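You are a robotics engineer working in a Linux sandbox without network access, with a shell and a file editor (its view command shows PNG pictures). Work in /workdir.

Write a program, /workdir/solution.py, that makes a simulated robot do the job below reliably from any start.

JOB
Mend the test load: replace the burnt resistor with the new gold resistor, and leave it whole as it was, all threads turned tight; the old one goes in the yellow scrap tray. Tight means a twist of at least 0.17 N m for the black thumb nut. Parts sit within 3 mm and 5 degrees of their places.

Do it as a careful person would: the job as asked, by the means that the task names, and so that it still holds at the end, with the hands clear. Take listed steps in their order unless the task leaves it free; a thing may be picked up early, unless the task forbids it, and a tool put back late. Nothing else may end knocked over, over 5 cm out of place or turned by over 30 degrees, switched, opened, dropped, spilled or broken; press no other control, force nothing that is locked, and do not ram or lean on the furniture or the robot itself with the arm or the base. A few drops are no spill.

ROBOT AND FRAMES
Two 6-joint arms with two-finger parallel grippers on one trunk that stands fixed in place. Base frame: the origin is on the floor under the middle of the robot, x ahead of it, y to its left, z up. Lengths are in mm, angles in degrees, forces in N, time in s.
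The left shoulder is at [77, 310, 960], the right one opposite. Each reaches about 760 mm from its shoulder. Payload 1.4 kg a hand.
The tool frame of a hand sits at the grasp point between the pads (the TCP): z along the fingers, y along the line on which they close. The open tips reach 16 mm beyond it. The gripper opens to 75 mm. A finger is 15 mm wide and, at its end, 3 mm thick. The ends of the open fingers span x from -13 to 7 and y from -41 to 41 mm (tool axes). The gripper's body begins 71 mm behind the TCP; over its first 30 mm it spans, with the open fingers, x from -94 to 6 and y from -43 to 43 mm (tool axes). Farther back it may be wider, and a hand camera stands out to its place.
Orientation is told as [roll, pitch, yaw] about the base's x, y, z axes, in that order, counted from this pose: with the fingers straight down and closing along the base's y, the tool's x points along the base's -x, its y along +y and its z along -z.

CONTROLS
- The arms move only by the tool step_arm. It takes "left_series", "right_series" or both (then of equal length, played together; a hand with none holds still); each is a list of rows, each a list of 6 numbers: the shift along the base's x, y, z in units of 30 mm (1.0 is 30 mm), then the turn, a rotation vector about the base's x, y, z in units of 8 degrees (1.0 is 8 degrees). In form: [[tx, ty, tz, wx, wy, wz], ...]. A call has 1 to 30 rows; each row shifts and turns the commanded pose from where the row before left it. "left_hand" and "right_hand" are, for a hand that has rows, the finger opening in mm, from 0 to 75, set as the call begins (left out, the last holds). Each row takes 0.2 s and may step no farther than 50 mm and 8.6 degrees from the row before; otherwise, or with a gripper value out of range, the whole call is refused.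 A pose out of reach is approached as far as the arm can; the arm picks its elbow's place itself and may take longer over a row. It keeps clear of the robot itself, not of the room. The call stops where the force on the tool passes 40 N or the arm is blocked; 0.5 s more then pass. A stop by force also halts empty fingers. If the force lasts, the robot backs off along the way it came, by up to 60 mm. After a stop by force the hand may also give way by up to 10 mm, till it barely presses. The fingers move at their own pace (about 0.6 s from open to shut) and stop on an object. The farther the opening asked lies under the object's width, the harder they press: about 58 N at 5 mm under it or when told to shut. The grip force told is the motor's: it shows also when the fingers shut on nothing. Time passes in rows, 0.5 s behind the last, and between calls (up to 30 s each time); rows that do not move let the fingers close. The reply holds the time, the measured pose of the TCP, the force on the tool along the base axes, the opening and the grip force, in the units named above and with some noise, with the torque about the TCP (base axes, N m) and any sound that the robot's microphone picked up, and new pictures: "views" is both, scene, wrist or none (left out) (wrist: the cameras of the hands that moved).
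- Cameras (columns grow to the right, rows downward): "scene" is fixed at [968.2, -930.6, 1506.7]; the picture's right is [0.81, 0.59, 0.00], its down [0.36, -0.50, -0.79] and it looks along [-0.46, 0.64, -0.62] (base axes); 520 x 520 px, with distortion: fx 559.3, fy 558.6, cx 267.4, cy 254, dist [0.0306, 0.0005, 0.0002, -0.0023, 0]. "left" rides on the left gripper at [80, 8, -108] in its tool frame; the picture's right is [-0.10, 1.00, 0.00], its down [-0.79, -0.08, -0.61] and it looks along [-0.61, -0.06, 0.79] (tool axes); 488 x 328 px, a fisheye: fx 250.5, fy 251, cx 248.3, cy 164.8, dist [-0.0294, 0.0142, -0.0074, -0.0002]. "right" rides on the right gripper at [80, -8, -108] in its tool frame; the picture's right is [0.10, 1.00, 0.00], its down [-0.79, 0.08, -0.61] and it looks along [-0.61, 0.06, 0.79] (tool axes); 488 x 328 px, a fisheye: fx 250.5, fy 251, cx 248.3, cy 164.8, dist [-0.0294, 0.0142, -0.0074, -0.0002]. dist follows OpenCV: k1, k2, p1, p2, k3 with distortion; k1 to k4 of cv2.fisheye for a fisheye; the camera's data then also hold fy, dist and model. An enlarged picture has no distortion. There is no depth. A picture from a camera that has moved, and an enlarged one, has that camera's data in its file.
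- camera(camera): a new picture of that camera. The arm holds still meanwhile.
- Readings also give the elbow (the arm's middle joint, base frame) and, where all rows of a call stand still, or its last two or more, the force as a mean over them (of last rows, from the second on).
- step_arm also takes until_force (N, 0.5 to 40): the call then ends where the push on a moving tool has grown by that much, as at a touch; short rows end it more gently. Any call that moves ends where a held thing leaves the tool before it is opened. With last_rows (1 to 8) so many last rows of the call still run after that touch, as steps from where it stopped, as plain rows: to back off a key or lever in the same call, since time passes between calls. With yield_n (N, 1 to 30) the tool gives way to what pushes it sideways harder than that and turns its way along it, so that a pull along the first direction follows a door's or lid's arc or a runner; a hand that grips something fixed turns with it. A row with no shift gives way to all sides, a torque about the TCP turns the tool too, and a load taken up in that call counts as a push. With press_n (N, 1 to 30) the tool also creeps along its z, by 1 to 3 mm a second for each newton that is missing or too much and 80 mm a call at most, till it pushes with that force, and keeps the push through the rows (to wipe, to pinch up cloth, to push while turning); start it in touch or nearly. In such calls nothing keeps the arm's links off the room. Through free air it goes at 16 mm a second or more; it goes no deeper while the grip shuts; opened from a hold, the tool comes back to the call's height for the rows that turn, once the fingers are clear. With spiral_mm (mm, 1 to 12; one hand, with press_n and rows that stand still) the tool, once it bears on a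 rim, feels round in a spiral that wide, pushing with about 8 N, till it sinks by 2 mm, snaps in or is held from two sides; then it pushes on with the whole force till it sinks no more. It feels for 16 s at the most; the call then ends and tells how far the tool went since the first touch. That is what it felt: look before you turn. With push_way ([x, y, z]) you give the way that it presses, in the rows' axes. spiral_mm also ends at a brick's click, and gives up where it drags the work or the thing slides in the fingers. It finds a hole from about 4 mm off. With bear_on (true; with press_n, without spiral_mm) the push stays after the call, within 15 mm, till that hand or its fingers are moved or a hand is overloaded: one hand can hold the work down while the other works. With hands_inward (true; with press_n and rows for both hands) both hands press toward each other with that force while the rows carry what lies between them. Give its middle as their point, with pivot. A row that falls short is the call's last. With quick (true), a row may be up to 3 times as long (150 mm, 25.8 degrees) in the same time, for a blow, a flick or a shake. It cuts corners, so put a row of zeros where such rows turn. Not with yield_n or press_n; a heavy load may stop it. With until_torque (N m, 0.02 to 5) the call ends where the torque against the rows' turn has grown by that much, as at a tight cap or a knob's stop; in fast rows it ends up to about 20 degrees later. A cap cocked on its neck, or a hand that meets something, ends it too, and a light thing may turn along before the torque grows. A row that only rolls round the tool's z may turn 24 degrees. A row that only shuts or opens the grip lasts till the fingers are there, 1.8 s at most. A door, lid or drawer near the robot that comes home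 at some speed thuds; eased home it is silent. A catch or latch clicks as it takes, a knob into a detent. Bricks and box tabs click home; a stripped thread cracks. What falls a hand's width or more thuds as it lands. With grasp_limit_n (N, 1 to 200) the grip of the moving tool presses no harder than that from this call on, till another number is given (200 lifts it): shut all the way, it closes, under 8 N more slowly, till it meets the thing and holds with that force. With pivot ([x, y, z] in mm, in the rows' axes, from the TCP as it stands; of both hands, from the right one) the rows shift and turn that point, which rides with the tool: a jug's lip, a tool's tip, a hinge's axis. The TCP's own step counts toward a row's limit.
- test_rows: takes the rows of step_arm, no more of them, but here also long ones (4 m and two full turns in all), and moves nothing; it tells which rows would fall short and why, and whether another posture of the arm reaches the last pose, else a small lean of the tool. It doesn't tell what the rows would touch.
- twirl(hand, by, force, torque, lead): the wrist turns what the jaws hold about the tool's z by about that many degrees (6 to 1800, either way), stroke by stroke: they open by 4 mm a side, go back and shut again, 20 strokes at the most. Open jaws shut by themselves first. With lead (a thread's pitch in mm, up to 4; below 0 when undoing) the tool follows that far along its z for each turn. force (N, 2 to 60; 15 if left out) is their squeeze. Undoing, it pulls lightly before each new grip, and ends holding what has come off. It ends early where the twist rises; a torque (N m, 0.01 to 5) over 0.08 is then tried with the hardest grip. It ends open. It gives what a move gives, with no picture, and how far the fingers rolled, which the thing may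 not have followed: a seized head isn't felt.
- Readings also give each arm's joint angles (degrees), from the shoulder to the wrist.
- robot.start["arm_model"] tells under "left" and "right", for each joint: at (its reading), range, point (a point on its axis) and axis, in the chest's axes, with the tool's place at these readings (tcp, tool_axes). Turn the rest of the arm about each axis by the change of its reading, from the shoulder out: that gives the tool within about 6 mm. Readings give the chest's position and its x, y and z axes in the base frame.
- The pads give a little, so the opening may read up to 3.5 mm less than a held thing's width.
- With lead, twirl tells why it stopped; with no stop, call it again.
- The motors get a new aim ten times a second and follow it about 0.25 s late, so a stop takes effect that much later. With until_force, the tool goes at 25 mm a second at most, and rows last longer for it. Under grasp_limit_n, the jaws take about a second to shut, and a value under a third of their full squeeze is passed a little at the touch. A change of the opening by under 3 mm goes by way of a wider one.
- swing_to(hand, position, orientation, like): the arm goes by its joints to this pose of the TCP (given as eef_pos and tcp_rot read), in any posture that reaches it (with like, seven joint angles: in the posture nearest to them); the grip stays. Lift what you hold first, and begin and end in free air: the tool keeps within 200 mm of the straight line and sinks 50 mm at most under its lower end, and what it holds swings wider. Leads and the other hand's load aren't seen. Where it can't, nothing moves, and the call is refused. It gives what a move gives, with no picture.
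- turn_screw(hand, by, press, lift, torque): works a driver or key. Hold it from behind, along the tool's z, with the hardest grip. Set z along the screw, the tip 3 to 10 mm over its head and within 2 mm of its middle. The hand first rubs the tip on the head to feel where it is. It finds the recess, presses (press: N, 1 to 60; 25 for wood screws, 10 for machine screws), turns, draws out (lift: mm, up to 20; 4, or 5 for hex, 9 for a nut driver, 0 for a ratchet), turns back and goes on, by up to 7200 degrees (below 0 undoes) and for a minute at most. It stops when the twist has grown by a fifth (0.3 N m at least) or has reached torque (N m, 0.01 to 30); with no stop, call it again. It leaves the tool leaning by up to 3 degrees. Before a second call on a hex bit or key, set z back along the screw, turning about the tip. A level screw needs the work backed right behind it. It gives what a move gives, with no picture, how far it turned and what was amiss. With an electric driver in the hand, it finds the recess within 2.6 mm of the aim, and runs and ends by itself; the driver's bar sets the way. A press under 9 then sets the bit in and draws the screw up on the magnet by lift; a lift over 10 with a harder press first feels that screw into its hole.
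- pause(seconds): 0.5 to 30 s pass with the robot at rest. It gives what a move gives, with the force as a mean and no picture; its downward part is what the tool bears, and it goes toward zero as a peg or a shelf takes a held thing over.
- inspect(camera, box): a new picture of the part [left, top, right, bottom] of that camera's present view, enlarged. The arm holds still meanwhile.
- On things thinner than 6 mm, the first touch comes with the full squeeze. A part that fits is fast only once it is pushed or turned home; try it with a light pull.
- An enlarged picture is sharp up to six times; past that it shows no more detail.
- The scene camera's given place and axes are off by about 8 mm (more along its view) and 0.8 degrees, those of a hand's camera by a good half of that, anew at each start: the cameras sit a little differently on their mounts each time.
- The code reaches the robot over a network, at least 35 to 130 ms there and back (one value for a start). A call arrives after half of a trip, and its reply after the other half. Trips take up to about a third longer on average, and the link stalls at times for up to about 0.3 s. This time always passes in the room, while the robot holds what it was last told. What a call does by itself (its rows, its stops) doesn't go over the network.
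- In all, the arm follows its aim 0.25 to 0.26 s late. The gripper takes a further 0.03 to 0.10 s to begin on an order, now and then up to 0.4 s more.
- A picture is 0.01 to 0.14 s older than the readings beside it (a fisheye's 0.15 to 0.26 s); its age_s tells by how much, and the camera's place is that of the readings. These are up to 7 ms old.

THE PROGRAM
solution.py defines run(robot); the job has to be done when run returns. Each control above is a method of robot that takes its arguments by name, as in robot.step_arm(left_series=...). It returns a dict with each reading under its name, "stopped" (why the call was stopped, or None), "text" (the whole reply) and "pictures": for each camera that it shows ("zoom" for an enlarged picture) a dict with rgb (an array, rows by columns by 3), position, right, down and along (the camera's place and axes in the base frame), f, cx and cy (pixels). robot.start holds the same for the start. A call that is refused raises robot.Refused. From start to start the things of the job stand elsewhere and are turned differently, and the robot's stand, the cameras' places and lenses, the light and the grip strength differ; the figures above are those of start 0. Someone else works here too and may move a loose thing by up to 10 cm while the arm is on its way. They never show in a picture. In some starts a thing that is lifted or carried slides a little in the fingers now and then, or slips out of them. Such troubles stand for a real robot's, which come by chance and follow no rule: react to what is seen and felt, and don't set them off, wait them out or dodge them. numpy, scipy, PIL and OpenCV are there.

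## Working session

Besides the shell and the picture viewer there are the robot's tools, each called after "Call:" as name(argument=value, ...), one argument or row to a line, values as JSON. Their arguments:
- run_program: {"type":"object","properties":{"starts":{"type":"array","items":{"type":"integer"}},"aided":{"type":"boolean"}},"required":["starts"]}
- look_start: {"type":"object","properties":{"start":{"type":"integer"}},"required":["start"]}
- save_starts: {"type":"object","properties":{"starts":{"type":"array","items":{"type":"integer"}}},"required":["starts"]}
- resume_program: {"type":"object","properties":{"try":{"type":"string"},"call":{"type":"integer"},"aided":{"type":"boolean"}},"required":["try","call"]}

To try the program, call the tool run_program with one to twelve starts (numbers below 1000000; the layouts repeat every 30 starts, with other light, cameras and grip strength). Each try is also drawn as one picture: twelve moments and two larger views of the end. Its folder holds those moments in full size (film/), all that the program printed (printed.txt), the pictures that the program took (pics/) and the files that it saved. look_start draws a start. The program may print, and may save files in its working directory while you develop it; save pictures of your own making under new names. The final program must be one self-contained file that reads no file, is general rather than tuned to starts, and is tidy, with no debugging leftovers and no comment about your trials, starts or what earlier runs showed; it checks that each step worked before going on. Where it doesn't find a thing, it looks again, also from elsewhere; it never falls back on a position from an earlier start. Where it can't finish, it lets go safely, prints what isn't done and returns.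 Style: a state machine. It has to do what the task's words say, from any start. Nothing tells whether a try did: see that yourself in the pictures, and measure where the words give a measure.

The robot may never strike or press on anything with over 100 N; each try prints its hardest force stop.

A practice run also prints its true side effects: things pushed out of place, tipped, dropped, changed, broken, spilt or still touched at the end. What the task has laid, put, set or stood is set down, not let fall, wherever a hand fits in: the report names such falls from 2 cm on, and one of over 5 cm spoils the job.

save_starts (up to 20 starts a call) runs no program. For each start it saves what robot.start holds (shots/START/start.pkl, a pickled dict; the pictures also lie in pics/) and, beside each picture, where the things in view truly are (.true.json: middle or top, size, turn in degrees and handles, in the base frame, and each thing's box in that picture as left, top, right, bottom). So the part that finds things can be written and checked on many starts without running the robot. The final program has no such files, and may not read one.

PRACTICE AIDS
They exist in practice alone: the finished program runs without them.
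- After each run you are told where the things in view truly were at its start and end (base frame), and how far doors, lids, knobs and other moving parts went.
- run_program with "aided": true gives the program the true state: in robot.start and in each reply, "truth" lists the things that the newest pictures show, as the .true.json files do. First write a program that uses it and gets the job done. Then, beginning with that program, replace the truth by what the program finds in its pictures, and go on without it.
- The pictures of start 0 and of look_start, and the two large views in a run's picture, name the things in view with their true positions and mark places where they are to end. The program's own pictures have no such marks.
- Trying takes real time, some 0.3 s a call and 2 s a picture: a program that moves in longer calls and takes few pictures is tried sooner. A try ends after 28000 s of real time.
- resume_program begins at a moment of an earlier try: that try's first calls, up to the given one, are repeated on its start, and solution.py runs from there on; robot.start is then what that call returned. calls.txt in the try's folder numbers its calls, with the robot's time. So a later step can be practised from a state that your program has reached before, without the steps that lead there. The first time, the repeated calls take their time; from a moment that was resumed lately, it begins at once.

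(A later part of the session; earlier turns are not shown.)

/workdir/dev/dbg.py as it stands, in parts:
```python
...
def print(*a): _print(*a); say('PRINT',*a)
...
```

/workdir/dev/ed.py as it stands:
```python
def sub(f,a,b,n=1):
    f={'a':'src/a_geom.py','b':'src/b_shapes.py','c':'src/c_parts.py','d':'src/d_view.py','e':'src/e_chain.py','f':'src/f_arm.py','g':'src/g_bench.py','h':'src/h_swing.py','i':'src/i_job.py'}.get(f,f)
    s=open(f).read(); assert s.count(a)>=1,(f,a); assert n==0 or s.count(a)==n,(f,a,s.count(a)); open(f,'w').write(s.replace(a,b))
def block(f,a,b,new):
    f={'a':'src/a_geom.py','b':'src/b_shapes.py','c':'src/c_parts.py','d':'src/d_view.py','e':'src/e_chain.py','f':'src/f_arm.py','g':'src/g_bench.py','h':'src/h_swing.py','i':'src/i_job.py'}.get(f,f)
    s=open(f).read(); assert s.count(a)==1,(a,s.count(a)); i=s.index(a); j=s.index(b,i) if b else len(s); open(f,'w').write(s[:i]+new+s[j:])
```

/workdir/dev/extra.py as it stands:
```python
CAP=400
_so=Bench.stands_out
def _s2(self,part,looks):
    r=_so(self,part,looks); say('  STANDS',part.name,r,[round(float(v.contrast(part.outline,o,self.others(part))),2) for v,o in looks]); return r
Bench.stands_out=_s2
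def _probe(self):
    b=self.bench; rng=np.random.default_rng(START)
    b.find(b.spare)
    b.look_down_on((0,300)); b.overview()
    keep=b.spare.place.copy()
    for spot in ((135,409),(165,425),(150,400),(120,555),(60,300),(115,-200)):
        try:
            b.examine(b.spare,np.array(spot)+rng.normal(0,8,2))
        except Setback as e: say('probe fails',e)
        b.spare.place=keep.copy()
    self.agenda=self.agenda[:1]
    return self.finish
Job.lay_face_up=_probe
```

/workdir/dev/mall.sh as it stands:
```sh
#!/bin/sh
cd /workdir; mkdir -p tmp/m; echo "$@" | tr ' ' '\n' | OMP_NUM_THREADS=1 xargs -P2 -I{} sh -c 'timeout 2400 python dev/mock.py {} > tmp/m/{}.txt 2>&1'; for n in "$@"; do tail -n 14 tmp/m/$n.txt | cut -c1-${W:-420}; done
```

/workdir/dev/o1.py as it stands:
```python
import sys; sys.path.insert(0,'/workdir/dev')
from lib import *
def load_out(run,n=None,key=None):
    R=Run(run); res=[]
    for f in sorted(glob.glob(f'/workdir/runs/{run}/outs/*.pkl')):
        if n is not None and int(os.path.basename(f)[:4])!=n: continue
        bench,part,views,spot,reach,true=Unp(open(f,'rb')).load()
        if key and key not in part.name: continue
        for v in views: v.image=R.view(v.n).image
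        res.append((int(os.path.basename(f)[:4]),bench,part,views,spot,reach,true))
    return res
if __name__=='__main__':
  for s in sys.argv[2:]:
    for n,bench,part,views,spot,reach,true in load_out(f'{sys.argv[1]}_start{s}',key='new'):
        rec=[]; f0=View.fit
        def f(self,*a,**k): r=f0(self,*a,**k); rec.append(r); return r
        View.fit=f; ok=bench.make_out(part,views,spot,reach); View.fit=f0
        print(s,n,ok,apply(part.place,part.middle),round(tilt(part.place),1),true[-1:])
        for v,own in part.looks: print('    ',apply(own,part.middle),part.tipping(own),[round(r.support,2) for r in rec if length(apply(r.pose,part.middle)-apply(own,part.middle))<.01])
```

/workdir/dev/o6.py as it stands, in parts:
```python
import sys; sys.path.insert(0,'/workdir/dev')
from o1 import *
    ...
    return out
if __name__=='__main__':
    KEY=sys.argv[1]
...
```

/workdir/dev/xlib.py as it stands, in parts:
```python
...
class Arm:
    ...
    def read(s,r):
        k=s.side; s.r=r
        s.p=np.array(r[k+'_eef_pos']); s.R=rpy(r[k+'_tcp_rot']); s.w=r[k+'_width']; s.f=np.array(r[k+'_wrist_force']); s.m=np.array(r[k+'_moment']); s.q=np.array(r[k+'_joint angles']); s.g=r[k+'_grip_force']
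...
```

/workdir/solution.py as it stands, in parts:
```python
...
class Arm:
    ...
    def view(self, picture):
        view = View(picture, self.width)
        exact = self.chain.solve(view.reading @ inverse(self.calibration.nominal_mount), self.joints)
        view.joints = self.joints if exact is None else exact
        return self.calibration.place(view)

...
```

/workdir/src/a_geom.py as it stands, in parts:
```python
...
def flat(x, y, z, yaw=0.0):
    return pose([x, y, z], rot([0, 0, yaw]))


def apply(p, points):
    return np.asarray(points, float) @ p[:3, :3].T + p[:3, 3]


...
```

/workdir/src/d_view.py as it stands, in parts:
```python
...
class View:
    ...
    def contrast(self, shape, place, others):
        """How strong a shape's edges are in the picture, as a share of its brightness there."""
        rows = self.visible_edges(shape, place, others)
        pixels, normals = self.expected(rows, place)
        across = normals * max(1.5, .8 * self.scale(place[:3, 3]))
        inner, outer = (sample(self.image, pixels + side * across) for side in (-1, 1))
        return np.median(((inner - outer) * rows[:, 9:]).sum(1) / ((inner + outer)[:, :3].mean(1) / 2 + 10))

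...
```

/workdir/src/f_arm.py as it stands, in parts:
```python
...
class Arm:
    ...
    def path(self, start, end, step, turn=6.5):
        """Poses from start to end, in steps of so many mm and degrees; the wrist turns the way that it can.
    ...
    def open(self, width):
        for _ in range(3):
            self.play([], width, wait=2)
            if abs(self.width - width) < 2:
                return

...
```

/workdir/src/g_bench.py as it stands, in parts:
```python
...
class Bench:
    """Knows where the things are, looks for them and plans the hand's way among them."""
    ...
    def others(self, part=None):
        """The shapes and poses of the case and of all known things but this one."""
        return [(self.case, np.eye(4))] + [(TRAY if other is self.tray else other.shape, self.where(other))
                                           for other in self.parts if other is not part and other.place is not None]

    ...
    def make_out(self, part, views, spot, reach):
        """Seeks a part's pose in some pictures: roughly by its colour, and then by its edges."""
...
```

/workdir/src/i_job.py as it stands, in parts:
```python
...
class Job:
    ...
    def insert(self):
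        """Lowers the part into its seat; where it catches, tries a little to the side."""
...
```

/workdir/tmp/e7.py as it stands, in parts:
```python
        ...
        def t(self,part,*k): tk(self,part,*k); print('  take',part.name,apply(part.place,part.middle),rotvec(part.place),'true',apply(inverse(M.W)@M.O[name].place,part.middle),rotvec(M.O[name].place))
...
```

```bash
cd /workdir && for d in runs/026_*; do echo == $d; grep -h "OUT \|STANDS\|CLUES\|probe" $d/log.txt | sed 's/TRUE.*//' | cut -c1-150; done; python3 - <<'EOF'
import glob,re
for d in sorted(glob.glob('runs/026_*')):
    sup=[];o=[]
    for l in open(d+'/log.txt'):
        m=re.search(r'convinces (.*) (True|False) ([\d.]+)',l)
        if m: sup.append(float(m[3]))
        if ' OUT ' in l: o.append((l.split('OUT')[1].split()[0],'F' if 'False' in l else 'T',max(sup,default=0))); sup=[]
    print(d,o)
EOF
```

```text
== runs/026_start106
[14 19.7] CLUES scrap tray [[-1.0, -177.0]] [1.36 1.3  1.49]
[20 29.4]   STANDS scrap tray True [0.78, 1.03, 1.2]
[20 29.4] OUT scrap tray [  -0.79 -176.83] (array([  -0.5, -178.4,   21.6]), 0, 0) 
[22 36.6] CLUES new resistor [[135.0, 405.0], [112.0, -213.0], [115.0, 535.0], [79.0, -39.0]] [1.08 1.03 1.15]
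[31 47.4]   STANDS new resistor True [1.16, 1.14, 1.1]
[31 47.4] OUT new resistor [ 78.55 -39.14] (array([ 94.6, -31.4,  13.6]), 39, 10) 
[39 65.7] OUT new resistor [142.06 411.59] False 
[45 80.5] OUT new resistor [168.94 423.65] False 
[51 96.1] OUT new resistor [157.66 387.8 ] False 
[57 112.0] OUT new resistor [129.04 552.71] False 
[63 124.0] OUT new resistor [ 58.53 291.5 ] False 
[69 137.1] OUT new resistor [ 101.96 -203.72] False 
== runs/026_start136
[14 19.0] CLUES scrap tray [[0.0, -178.0]] [0.81 0.84 0.97]
[20 28.3]   STANDS scrap tray True [0.92, 0.9, 0.86]
[20 28.3] OUT scrap tray [   0.4  -177.95] (array([   0.7, -178.9,   21.7]), 0, 0) 
[22 35.5] CLUES new resistor [[136.0, 405.0], [114.0, -213.0], [114.0, 543.0], [79.0, -43.0]] [0.76 0.8  0.91]
[31 46.1] OUT new resistor [ 78.85 -43.23] False 
[37 62.1] OUT new resistor [135.94 404.71] False 
[43 78.6] OUT new resistor [ 114.48 -213.05] False 
[45 88.3] CLUES new resistor [[134.0, 402.0], [112.0, -212.0], [112.0, 541.0], [77.0, -41.0]] [0.78 0.81 0.92]
[47 90.5] CLUES new resistor [[110.0, -201.0], [134.0, 382.0], [88.0, -14.0]] [0.79 0.82 0.94]
[56 101.4]   STANDS new resistor True [1.07, 1.1, 1.06]
[56 101.4] OUT new resistor [ 88.48 -13.63] (array([ 94.8, -31.5,  13.7]), 39, 11) 
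[64 116.9] OUT new resistor [135.31 396.31] False 
[70 131.8] OUT new resistor [176.24 437.6 ] False 
[76 147.8] OUT new resistor [156.74 398.91] False 
[82 163.7] OUT new resistor [109.56 568.22] False 
[88 176.0] OUT new resistor [ 63.35 303.31] False 
[94 189.1] OUT new resistor [ 117.7  -197.08] False 
== runs/026_start138
[14 18.8] CLUES scrap tray [[2.0, -177.0]] [1.29 1.28 1.32]
[20 27.3]   STANDS scrap tray True [1.03, 1.05, 1.33]
[20 27.3] OUT scrap tray [   1.84 -177.25] (array([   1.1, -177.6,   21.9]), 0, 0) 
[22 34.8] CLUES new resistor [[136.0, 406.0], [-9.0, 253.0], [113.0, -214.0], [116.0, 538.0]] [1.06 1.05 1.07]
[28 44.4]   STANDS new resistor True [1.09, 1.19, 1.03]
[28 44.4] OUT new resistor [ -8.53 253.02] (array([  4.3, 260.3,   8.9]), 8, 90) 
[36 58.5] OUT new resistor [121.63 403.88] False 
[42 73.2] OUT new resistor [154.07 416.42] False 
[48 88.2] OUT new resistor [139.28 407.28] False 
[54 103.1] OUT new resistor [117.  558.2] False 
[60 115.9]   STANDS new resistor True [1.08, 1.12]
[60 115.9] OUT new resistor [ 49.27 295.89] (array([  6. , 260. ,   8.9]), 8, 90) 
[66 130.4] OUT new resistor [ 125.77 -198.33] False 
== runs/026_start143
[15 22.8] CLUES scrap tray [[-0.0, -175.0]] [0.93 1.   1.19]
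[21 31.1]   STANDS scrap tray True [0.46, 0.78, 0.62]
[21 31.1] OUT scrap tray [  -0.29 -174.63] (array([   1.5, -175.8,   20. ]), 0, 0) 
[23 38.4] CLUES new resistor [[132.0, 406.0], [-109.0, 118.0]] [0.78 0.83 0.98]
[29 49.0]   STANDS new resistor True [0.77, 1.16, 0.72]
[29 49.0] OUT new resistor [-109.03  118.22] (array([-102. ,  115.3,   18.3]), -160, 15) 
[37 64.2] OUT new resistor [126.04 420.23] False 
[43 79.3] OUT new resistor [165.42 428.96] False 
[49 94.7] OUT new resistor [137.23 399.4 ] False 
[55 108.9] OUT new resistor [118.91 567.84] False 
[61 122.4] OUT new resistor [ 51.52 300.04] False 
[67 136.2] OUT new resistor [  99.29 -201.35] False 
== runs/026_start46
[14 19.5] CLUES scrap tray [[-1.0, -177.0]] [0.85 0.88 1.  ]
[20 28.8]   STANDS scrap tray True [0.94, 0.9, 0.84]
[20 28.8] OUT scrap tray [  -1.1  -176.81] (array([   1. , -177.8,   20.3]), 0, 0) 
[22 36.2] CLUES new resistor [[135.0, 405.0], [114.0, -214.0], [84.0, -36.0], [114.0, 544.0]] [0.71 0.74 0.84]
[31 46.8]   STANDS new resistor True [1.09, 1.09, 1.04]
[31 46.8] OUT new resistor [ 83.74 -35.91] (array([ 94.5, -31.5,  14.2]), 39, 11) 
[39 65.1] OUT new resistor [130.98 418.74] False 
[45 80.1] OUT new resistor [162.83 430.84] False 
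[51 95.4] OUT new resistor [140.65 388.56] False 
[57 110.5] OUT new resistor [119.81 551.42] False 
[63 123.3]   STANDS new resistor False [0.09, 0.5]
[63 123.3] OUT new resistor [ 60.7 304.2] False 
[69 138.8] OUT new resistor [ 117.53 -202.86] False 
== runs/026_start53
[15 21.9] CLUES scrap tray [[0.0, -175.0]] [0.87 0.96 1.13]
[21 30.2]   STANDS scrap tray True [0.55, 0.78, 0.59]
[21 30.2] OUT scrap tray [   0.44 -174.85] (array([   1.9, -175. ,   20.7]), 0, 0) 
[23 37.2] CLUES new resistor [[135.0, 409.0]] [0.89 0.98 1.16]
[29 46.8] OUT new resistor [134.98 409.19] False 
[31 56.6] CLUES new resistor [[135.0, 410.0], [0.0, -236.0]] [0.86 0.95 1.12]
[37 66.6] OUT new resistor [   0. -236.] False 
[39 72.5] CLUES new resistor [[109.0, -212.0], [15.0, -242.0], [-101.0, 122.0], [108.0, 544.0], [126.0, 448.0]] [0.88 0.97 1.15]
[45 83.5]   STANDS new resistor True [0.59, 1.14, 0.69]
[45 83.5] OUT new resistor [-101.35  122.21] (array([-102. ,  114.1,   18.9]), 20, 16) 
[53 101.6] OUT new resistor [135.84 402.55] False 
[59 117.0] OUT new resistor [172.14 417.57] False 
[65 132.9] OUT new resistor [140.91 404.11] False 
[71 147.8] OUT new resistor [130.55 565.21] False 
[77 161.3] OUT new resistor [ 70.84 303.22] False 
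[83 174.8] OUT new resistor [ 112.21 -195.38] False 
== runs/026_start76
[14 19.0] CLUES scrap tray [[-1.0, -177.0]] [0.95 0.94 1.03]
[20 28.4]   STANDS scrap tray True [0.82, 0.98, 1.09]
[20 28.4] OUT scrap tray [  -1.27 -177.4 ] (array([  -1.3, -178. ,   20.9]), 0, 0) 
[22 36.1] CLUES new resistor [[136.0, 404.0], [114.0, -214.0], [85.0, -34.0], [116.0, 535.0]] [0.9  0.9  0.97]
[31 46.5]   STANDS new resistor True [1.15, 1.1, 1.07]
[31 46.5] OUT new resistor [ 84.85 -33.6 ] (array([ 94.3, -31.5,  14.3]), 39, 11) 
[39 64.7] OUT new resistor [130.43 423.01] False 
[45 80.0] OUT new resistor [172.84 429.06] False 
[51 95.3] OUT new resistor [158.58 387.49] False 
[57 110.9] OUT new resistor [125.03 566.47] False 
[63 123.2] OUT new resistor [ 71.12 287.52] False 
[69 136.4] OUT new resistor [ 107.87 -196.36] False 
== runs/026_start83
[15 22.8] CLUES scrap tray [[2.0, -177.0]] [1.05 1.07 1.19]
[21 31.4]   STANDS scrap tray True [0.78, 0.78, 0.76]
[21 31.4] OUT scrap tray [   1.61 -177.06] (array([   2.2, -175.5,   21.2]), 0, 0) 
[23 38.5] CLUES new resistor [[133.0, 409.0], [-106.0, 117.0]] [0.89 0.91 1.  ]
[29 49.1]   STANDS new resistor True [0.94, 1.19, 0.93]
[29 49.1] OUT new resistor [-106.4   117.33] (array([-101.5,  115.2,   17.7]), 20, 16) 
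[37 63.8] OUT new resistor [123.26 405.64] False 
[43 79.3] OUT new resistor [164.68 428.14] False 
[49 95.0] OUT new resistor [141.72 409.5 ] False 
[55 109.8] OUT new resistor [121.74 550.74] False 
[61 123.1] OUT new resistor [ 47.77 294.64] False 
[67 136.4] OUT new resistor [ 120.6  -195.65] False 
runs/026_start106 [('scrap', 'T', 0.79), ('new', 'T', 0.85), ('new', 'F', 0.47), ('new', 'F', 0.45), ('new', 'F', 0.34), ('new', 'F', 0), ('new', 'F', 0), ('new', 'F', 0.23)]
runs/026_start136 [('scrap', 'T', 0.86), ('new', 'F', 0.43), ('new', 'F', 0.21), ('new', 'F', 0.23), ('new', 'T', 0.88), ('new', 'F', 0.33), ('new', 'F', 0.46), ('new', 'F', 0.33), ('new', 'F', 0), ('new', 'F', 0), ('new', 'F', 0.23)]
runs/026_start138 [('scrap', 'T', 0.85), ('new', 'T', 0.96), ('new', 'F', 0.2), ('new', 'F', 0.29), ('new', 'F', 0.19), ('new', 'F', 0), ('new', 'T', 0.77), ('new', 'F', 0.19)]
runs/026_start143 [('scrap', 'T', 0.83), ('new', 'T', 0.67), ('new', 'F', 0.41), ('new', 'F', 0.39), ('new', 'F', 0.34), ('new', 'F', 0), ('new', 'F', 0), ('new', 'F', 0.2)]
runs/026_start46 [('scrap', 'T', 0.84), ('new', 'T', 0.83), ('new', 'F', 0.44), ('new', 'F', 0.45), ('new', 'F', 0.28), ('new', 'F', 0), ('new', 'F', 0.56), ('new', 'F', 0.24)]
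runs/026_start53 [('scrap', 'T', 0.83), ('new', 'F', 0.34), ('new', 'F', 0), ('new', 'T', 0.69), ('new', 'F', 0.47), ('new', 'F', 0.42), ('new', 'F', 0.47), ('new', 'F', 0), ('new', 'F', 0), ('new', 'F', 0.18)]
runs/026_start76 [('scrap', 'T', 0.83), ('new', 'T', 0.84), ('new', 'F', 0.36), ('new', 'F', 0.43), ('new', 'F', 0.29), ('new', 'F', 0), ('new', 'F', 0), ('new', 'F', 0.2)]
runs/026_start83 [('scrap', 'T', 0.84), ('new', 'T', 0.74), ('new', 'F', 0.4), ('new', 'F', 0.4), ('new', 'F', 0.46), ('new', 'F', 0), ('new', 'F', 0), ('new', 'F', 0.21)]
```

```bash
cd /workdir && cat > dev/o9.py <<'EOF'
import sys; sys.path.insert(0,'/workdir/dev')
from o6 import *
def one(a,c,tag):
    n,bench,part,views,spot,reach,true=c
    true=[t for t in true if np.hypot(*(np.array(t[0][:2])-spot))<reach+20]
    fresh=Bench(bench.arm); new=fresh.parts[bench.parts.index(part)]; part.support,part.sure,part.contrast=new.support,new.sure,new.contrast
    rec=[]; s0=Bench.stands_out
    def so(self,p,looks):
        r=s0(self,p,looks); rec.append((r,[round(float(v.contrast(p.outline,o,self.others(p))),2) for v,o in looks])); return r
    Bench.stands_out=so; ok=bench.make_out(part,views,spot,reach); Bench.stands_out=s0
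    mid=lambda p: apply(p,(part.shape.corners.min(0)+part.shape.corners.max(0))/2).round().astype(int).tolist()
    print(tag,part.name[:5],'OK' if ok else 'rejected' if rec else '--',a,n,mid(part.place) if ok else spot.round(),rec,'| true',*[[int(x) for x in t[0]] for t in true],flush=True)
def job(a):
    a,key=a.split(':'); seen=[]
    if key=='neg':
        for which in (0,3,4):
            for c in load_out(a,key='new')[-3:]:
                n,bench,part,views,spot,reach,true=c
                p=bench.parts[which]; p.lost,p.seated,p.place=True,False,flat(0,300,0)
                one(a,(n,bench,p,views,spot,p.size[1]/2+35,[]),'NEG')
        return
    for c in load_out(a,key=key):
        k=str(c[-1])+str(np.round(c[4]/30))
        if k in seen or not [t for t in c[-1] if np.hypot(*(np.array(t[0][:2])-c[4]))<c[5]+20]: continue
        seen.append(k); one(a,c,'POS')
if __name__=='__main__':
    from multiprocessing import Pool
    with Pool(2) as p: p.map(job,sys.argv[1:],1)
EOF
H=$(grep -l "OUT heat" runs/*/log.txt | cut -d/ -f2 | sed 's/$/:heat/'); N=$(grep -l "OUT .* thumb" runs/*/log.txt | cut -d/ -f2 | sed 's/$/:thumb/'); B=$(grep -l "OUT burnt" runs/*/log.txt | cut -d/ -f2 | sed 's/$/:burnt/'); G=$(ls -d runs/026_* | cut -d/ -f2 | sed 's/$/:neg/')
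OMP_NUM_THREADS=1 timeout 575 python3 dev/o9.py $G $N $B $H > tmp/o9.txt 2>&1; awk '{print $1,$2,$3}' tmp/o9.txt | sort | uniq -c; grep -v "^POS [a-z ]* OK\|^NEG [a-z ]* --" tmp/o9.txt | sort | cut -c1-170
```

```text
     20 NEG burnt --
      4 NEG burnt rejected
     24 NEG heat --
     23 NEG left --
      1 NEG left rejected
      8 POS burnt OK
      1 POS heat --
     15 POS heat OK
      1 POS heat rejected
      3 POS left OK
      2 POS right --
     10 POS right OK
NEG burnt rejected 026_start106 69 [ 102. -204.] [(np.False_, [0.01, 0.02])] | true
NEG burnt rejected 026_start46 57 [120. 551.] [(np.False_, [0.01, 0.06, 0.07])] | true
NEG burnt rejected 026_start53 71 [131. 565.] [(np.False_, [0.09, 0.05])] | true
NEG burnt rejected 026_start83 55 [122. 551.] [(np.False_, [0.05, 0.07, 0.1])] | true
NEG left  rejected 026_start106 69 [ 102. -204.] [(np.False_, [0.03, 0.06])] | true
POS heat  -- 019_start42 254 [ 45. 160.] [] | true [-1, 163, 36]
POS heat  rejected 019_start51 370 [ 30. 146.] [(np.False_, [0.42, 0.1, 0.15])] | true [28, 151, 23]
POS right -- 023_start100 177 [ 70. 141.] [] | true [97, 129, 12]
POS right -- 023_start100 222 [127. 128.] [] | true [97, 129, 12]
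```

```bash
cd /workdir && cat > tmp/e.py <<'EOF'
from ed import sub, block
sub('g','''    supports: what a fit of it must have where it is expected, and where it is sought.
''','''    supports: what a fit of it must have where it is expected, and where it is sought.
    contrast: how strong its edges must be where it is sought; less is asked after a search in vain.
''')
EOF
PYTHONPATH=dev python3 tmp/e.py; echo "CAP=2600" > dev/extra.py; cat src/[a-z]_*.py > solution.py; diff old/solution_run025_clean.py solution.py; awk 'length>130' solution.py | wc -l; python3 -m pyflakes solution.py 2>&1 | head; grep -n "make_out\|examine\|stands" dev/mock.py; time W=160 sh dev/mall.sh 16 24 2>&1 | tail -8
```

```text
375a376,383
>     def contrast(self, shape, place, others):
>         """How strong a shape's edges are in the picture, as a share of its brightness there."""
>         rows = self.visible_edges(shape, place, others)
>         pixels, normals = self.expected(rows, place)
>         across = normals * max(1.5, .8 * self.scale(place[:3, 3]))
>         inner, outer = (sample(self.image, pixels + side * across) for side in (-1, 1))
>         return np.median(((inner - outer) * rows[:, 9:]).sum(1) / ((inner + outer)[:, :3].mean(1) / 2 + 10))
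> 
874a883
>     contrast: how strong its edges must be where it is sought; less is asked after a search in vain.
880a890
>         self.contrast = .18 if colour is is_dark else .55 if shape is RESISTOR else 0.0
1009c1019
<         self.spare = Part("new resistor", RESISTOR, is_gold, (.4, .45), by_body, (-20, 190), SOCKET_RIM - SOCKET_FLOOR)
---
>         self.spare = Part("new resistor", RESISTOR, is_gold, (.4, .52), by_body, (-20, 190), SOCKET_RIM - SOCKET_FLOOR)
1130a1141,1144
>     def stands_out(self, part, looks):
>         """Whether two pictures show strong edges all round a fit, unlike scratches on the table or a larger thing's corner."""
>         return sum(view.contrast(part.outline, own, self.others(part)) > part.contrast for view, own in looks) >= 2
> 
1233c1247
<         if fit.support < part.sure or not self.convinces(part, fit):
---
>         if fit.support < part.sure or not (self.convinces(part, fit) and self.stands_out(part, looks)):
1253a1268
>         part.contrast *= .7
0
python3.13: No module named pyflakes
The test load is mended.
16 calls 712 pics 168 t 982 cpu 40 set() (np.float64(3.1), 'cover', 45) spare [ 0.  -0.1 16. ] 0 [0, 0, 0, 0, 0, 0, 0] nuts [np.float64(-0.08), np.float64(-0.09
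    left >[  0 132]-100t0/[-10  22] right>[-50 132]-100t0/[-10  22] cover>[  0 414]0t0/[ 0 22] heat >[  0 280]90t0/[ 0 22] burnt>[   0 -175]-30t0/[-30  29] new 
The test load is mended.
24 calls 725 pics 164 t 1004 cpu 38 set() (np.float64(3.1), 'cover', 43) spare [ 0.   0.1 16.1] 0 [0, 0, 0, 0, 0, 0, 0] nuts [np.float64(-0.08), np.float64(-0.0
    left >[  0 132]-120t0/[-30  22] right>[-50 132]-120t0/[-30  29] cover>[  0 420]0t0/[ 0 22] heat >[-84 332]180t0/[90 22] burnt>[   0 -175]-45t0/[-45  40] new
real	0m40.239s
user	1m16.581s
sys	0m0.736s
```

```bash
cd /workdir && cat > tmp/e.py <<'EOF'
from ed import sub, block
sub('g','''        """Whether two pictures show strong edges all round a fit, unlike scratches on the table or a larger thing's corner."""
        return sum(view.contrast(part.outline, own, self.others(part)) > part.contrast for view, own in looks) >= 2
''','''        """Whether the best pictures show strong edges round a fit, unlike scratches on the table or a larger thing's corner."""
        contrasts = sorted(view.contrast(part.outline, own, self.others(part)) for view, own in looks)
        return min(contrasts[-2:], default=0) > part.contrast
''')
EOF
PYTHONPATH=dev python3 tmp/e.py; cat src/[a-z]_*.py > solution.py; awk 'length>130' solution.py | wc -l; sed -i 's/^    a,key=a.split(.:.); seen=\[\]$/    a,key=a.split(":"); seen=[]/' dev/o9.py; C=$(grep -l "OUT cover" runs/0{19,2}*/log.txt | cut -d/ -f2 | sed 's/$/:cover/'); echo $C; OMP_NUM_THREADS=1 timeout 400 python3 dev/o9.py $C 018_start11:cover 018_start15:cover 026_start46:neg 026_start106:neg 019_start57:thumb 026_start53:scrap 2>&1 | sort | cut -c1-170
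```

```text
0
019_start41:cover 019_start42:cover 019_start45:cover 019_start51:cover 019_start53:cover 023_start100:cover 024_start69:cover
NEG burnt -- 026_start106 57 [129. 553.] [] | true
NEG burnt -- 026_start106 63 [ 59. 292.] [] | true
NEG burnt -- 026_start46 63 [ 61. 304.] [] | true
NEG burnt -- 026_start46 69 [ 118. -203.] [] | true
NEG burnt rejected 026_start106 69 [ 102. -204.] [(np.False_, [0.01, 0.02])] | true
NEG burnt rejected 026_start46 57 [120. 551.] [(np.False_, [0.01, 0.06, 0.07])] | true
NEG heat  -- 026_start106 57 [129. 553.] [] | true
NEG heat  -- 026_start106 63 [ 59. 292.] [] | true
NEG heat  -- 026_start106 69 [ 102. -204.] [] | true
NEG heat  -- 026_start46 57 [120. 551.] [] | true
NEG heat  -- 026_start46 63 [ 61. 304.] [] | true
NEG heat  -- 026_start46 69 [ 118. -203.] [] | true
NEG left  -- 026_start106 57 [129. 553.] [] | true
NEG left  -- 026_start106 63 [ 59. 292.] [] | true
NEG left  -- 026_start46 57 [120. 551.] [] | true
NEG left  -- 026_start46 63 [ 61. 304.] [] | true
NEG left  -- 026_start46 69 [ 118. -203.] [] | true
NEG left  rejected 026_start106 69 [ 102. -204.] [(np.False_, [0.03, 0.06])] | true
POS cover -- 018_start11 381 [ -5. 170.] [] | true [-9, 122, 55]
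POS cover OK 018_start11 365 [-9, 123, 55] [(np.True_, [1.48, 1.41, 1.43])] | true [-9, 122, 55]
POS cover OK 018_start11 371 [-8, 123, 55] [(np.True_, [1.57, 1.57, 1.55])] | true [-9, 122, 55]
POS cover OK 018_start11 392 [-9, 123, 55] [(np.True_, [1.11, 1.31, 1.36])] | true [-9, 122, 55]
POS cover OK 018_start11 409 [-9, 121, 55] [(np.True_, [1.44, 1.44])] | true [-9, 122, 55]
POS cover OK 018_start11 432 [-9, 123, 55] [(np.True_, [1.49, 1.43, 1.45])] | true [-9, 122, 55]
POS cover OK 018_start11 474 [-9, 123, 55] [(np.True_, [1.46, 1.37, 1.42])] | true [-9, 122, 55]
POS cover OK 018_start15 231 [-33, 268, 19] [(np.True_, [1.58, 1.56, 1.49])] | true [-34, 268, 18]
POS cover OK 018_start15 237 [-32, 268, 19] [(np.True_, [1.68, 1.62, 1.67])] | true [-34, 268, 18]
POS cover OK 018_start15 255 [-33, 268, 19] [(np.True_, [1.41, 1.65, 1.49])] | true [-34, 268, 18]
POS cover OK 018_start15 271 [-33, 268, 19] [(np.True_, [1.58, 1.56, 1.48])] | true [-34, 268, 18]
POS cover OK 018_start15 516 [-32, 268, 19] [(np.True_, [1.74, 1.62, 1.64])] | true [-34, 268, 18]
POS cover OK 019_start41 393 [-84, 55, 40] [(np.True_, [1.28, 1.39, 1.17])] | true [-83, 56, 40]
POS cover OK 019_start42 474 [-3, 185, 28] [(np.True_, [1.24, 1.29, 1.38])] | true [-4, 186, 28]
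POS cover OK 019_start45 236 [-4, 327, 15] [(np.True_, [1.23, 1.32, 1.16])] | true [-6, 327, 12]
POS cover OK 019_start51 484 [-2, 189, 27] [(np.True_, [1.46, 1.4])] | true [-2, 189, 28]
POS cover OK 019_start53 575 [-41, 339, 12] [(np.True_, [1.18, 1.34, 1.14])] | true [-40, 338, 12]
POS cover OK 019_start53 610 [-38, 279, 17] [(np.True_, [1.51, 1.66, 1.41])] | true [-38, 278, 17]
POS cover OK 023_start100 554 [-2, 505, 11] [(np.True_, [1.24, 1.35, 1.42])] | true [-2, 503, 12]
POS cover OK 024_start69 423 [87, 432, 15] [(np.True_, [1.26, 1.34, 1.39])] | true [80, 431, 12]
POS left  OK 019_start57 105 [22, 120, 16] [(np.True_, [0.84, 0.97, 0.94])] | true [22, 119, 15]
POS right OK 019_start57 748 [-11, -64, 64] [(np.True_, [0.06, 0.8, 0.26])] | true [-12, -64, 66]
POS right OK 019_start57 934 [1, 148, 16] [(np.True_, [1.02, 1.15, 1.03])] | true [0, 149, 15]
POS scrap OK 026_start53 21 [2, -175, 21] [(np.True_, [0.55, 0.78, 0.59])] | true [0, -175, 21]
```

```bash
cd /workdir && cat src/[a-z]_*.py | cmp - solution.py && echo same && wc solution.py && python3 -c "import ast;ast.parse(open('solution.py').read())" && ls runs | tail -5 && grep -n "truth\|open(\|imwrite\|save" solution.py | head -20
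```

```text
same
  2062  12767 106280 solution.py
026_start143
026_start46
026_start53
026_start76
026_start83
786:    def open(self, width):
1903:        arm.open(self.way.grip.opening)
1916:        arm.open(self.way.grip.opening)
1978:        arm.open(nut.grips[0].opening)
2041:            arm.open(min(arm.width + 14, 75))
2055:        for move in (arm.relax, lambda: arm.open(min(arm.width + 14, 75)), lambda: arm.go(arm.above(arm.tool, 60), step=10)):
```

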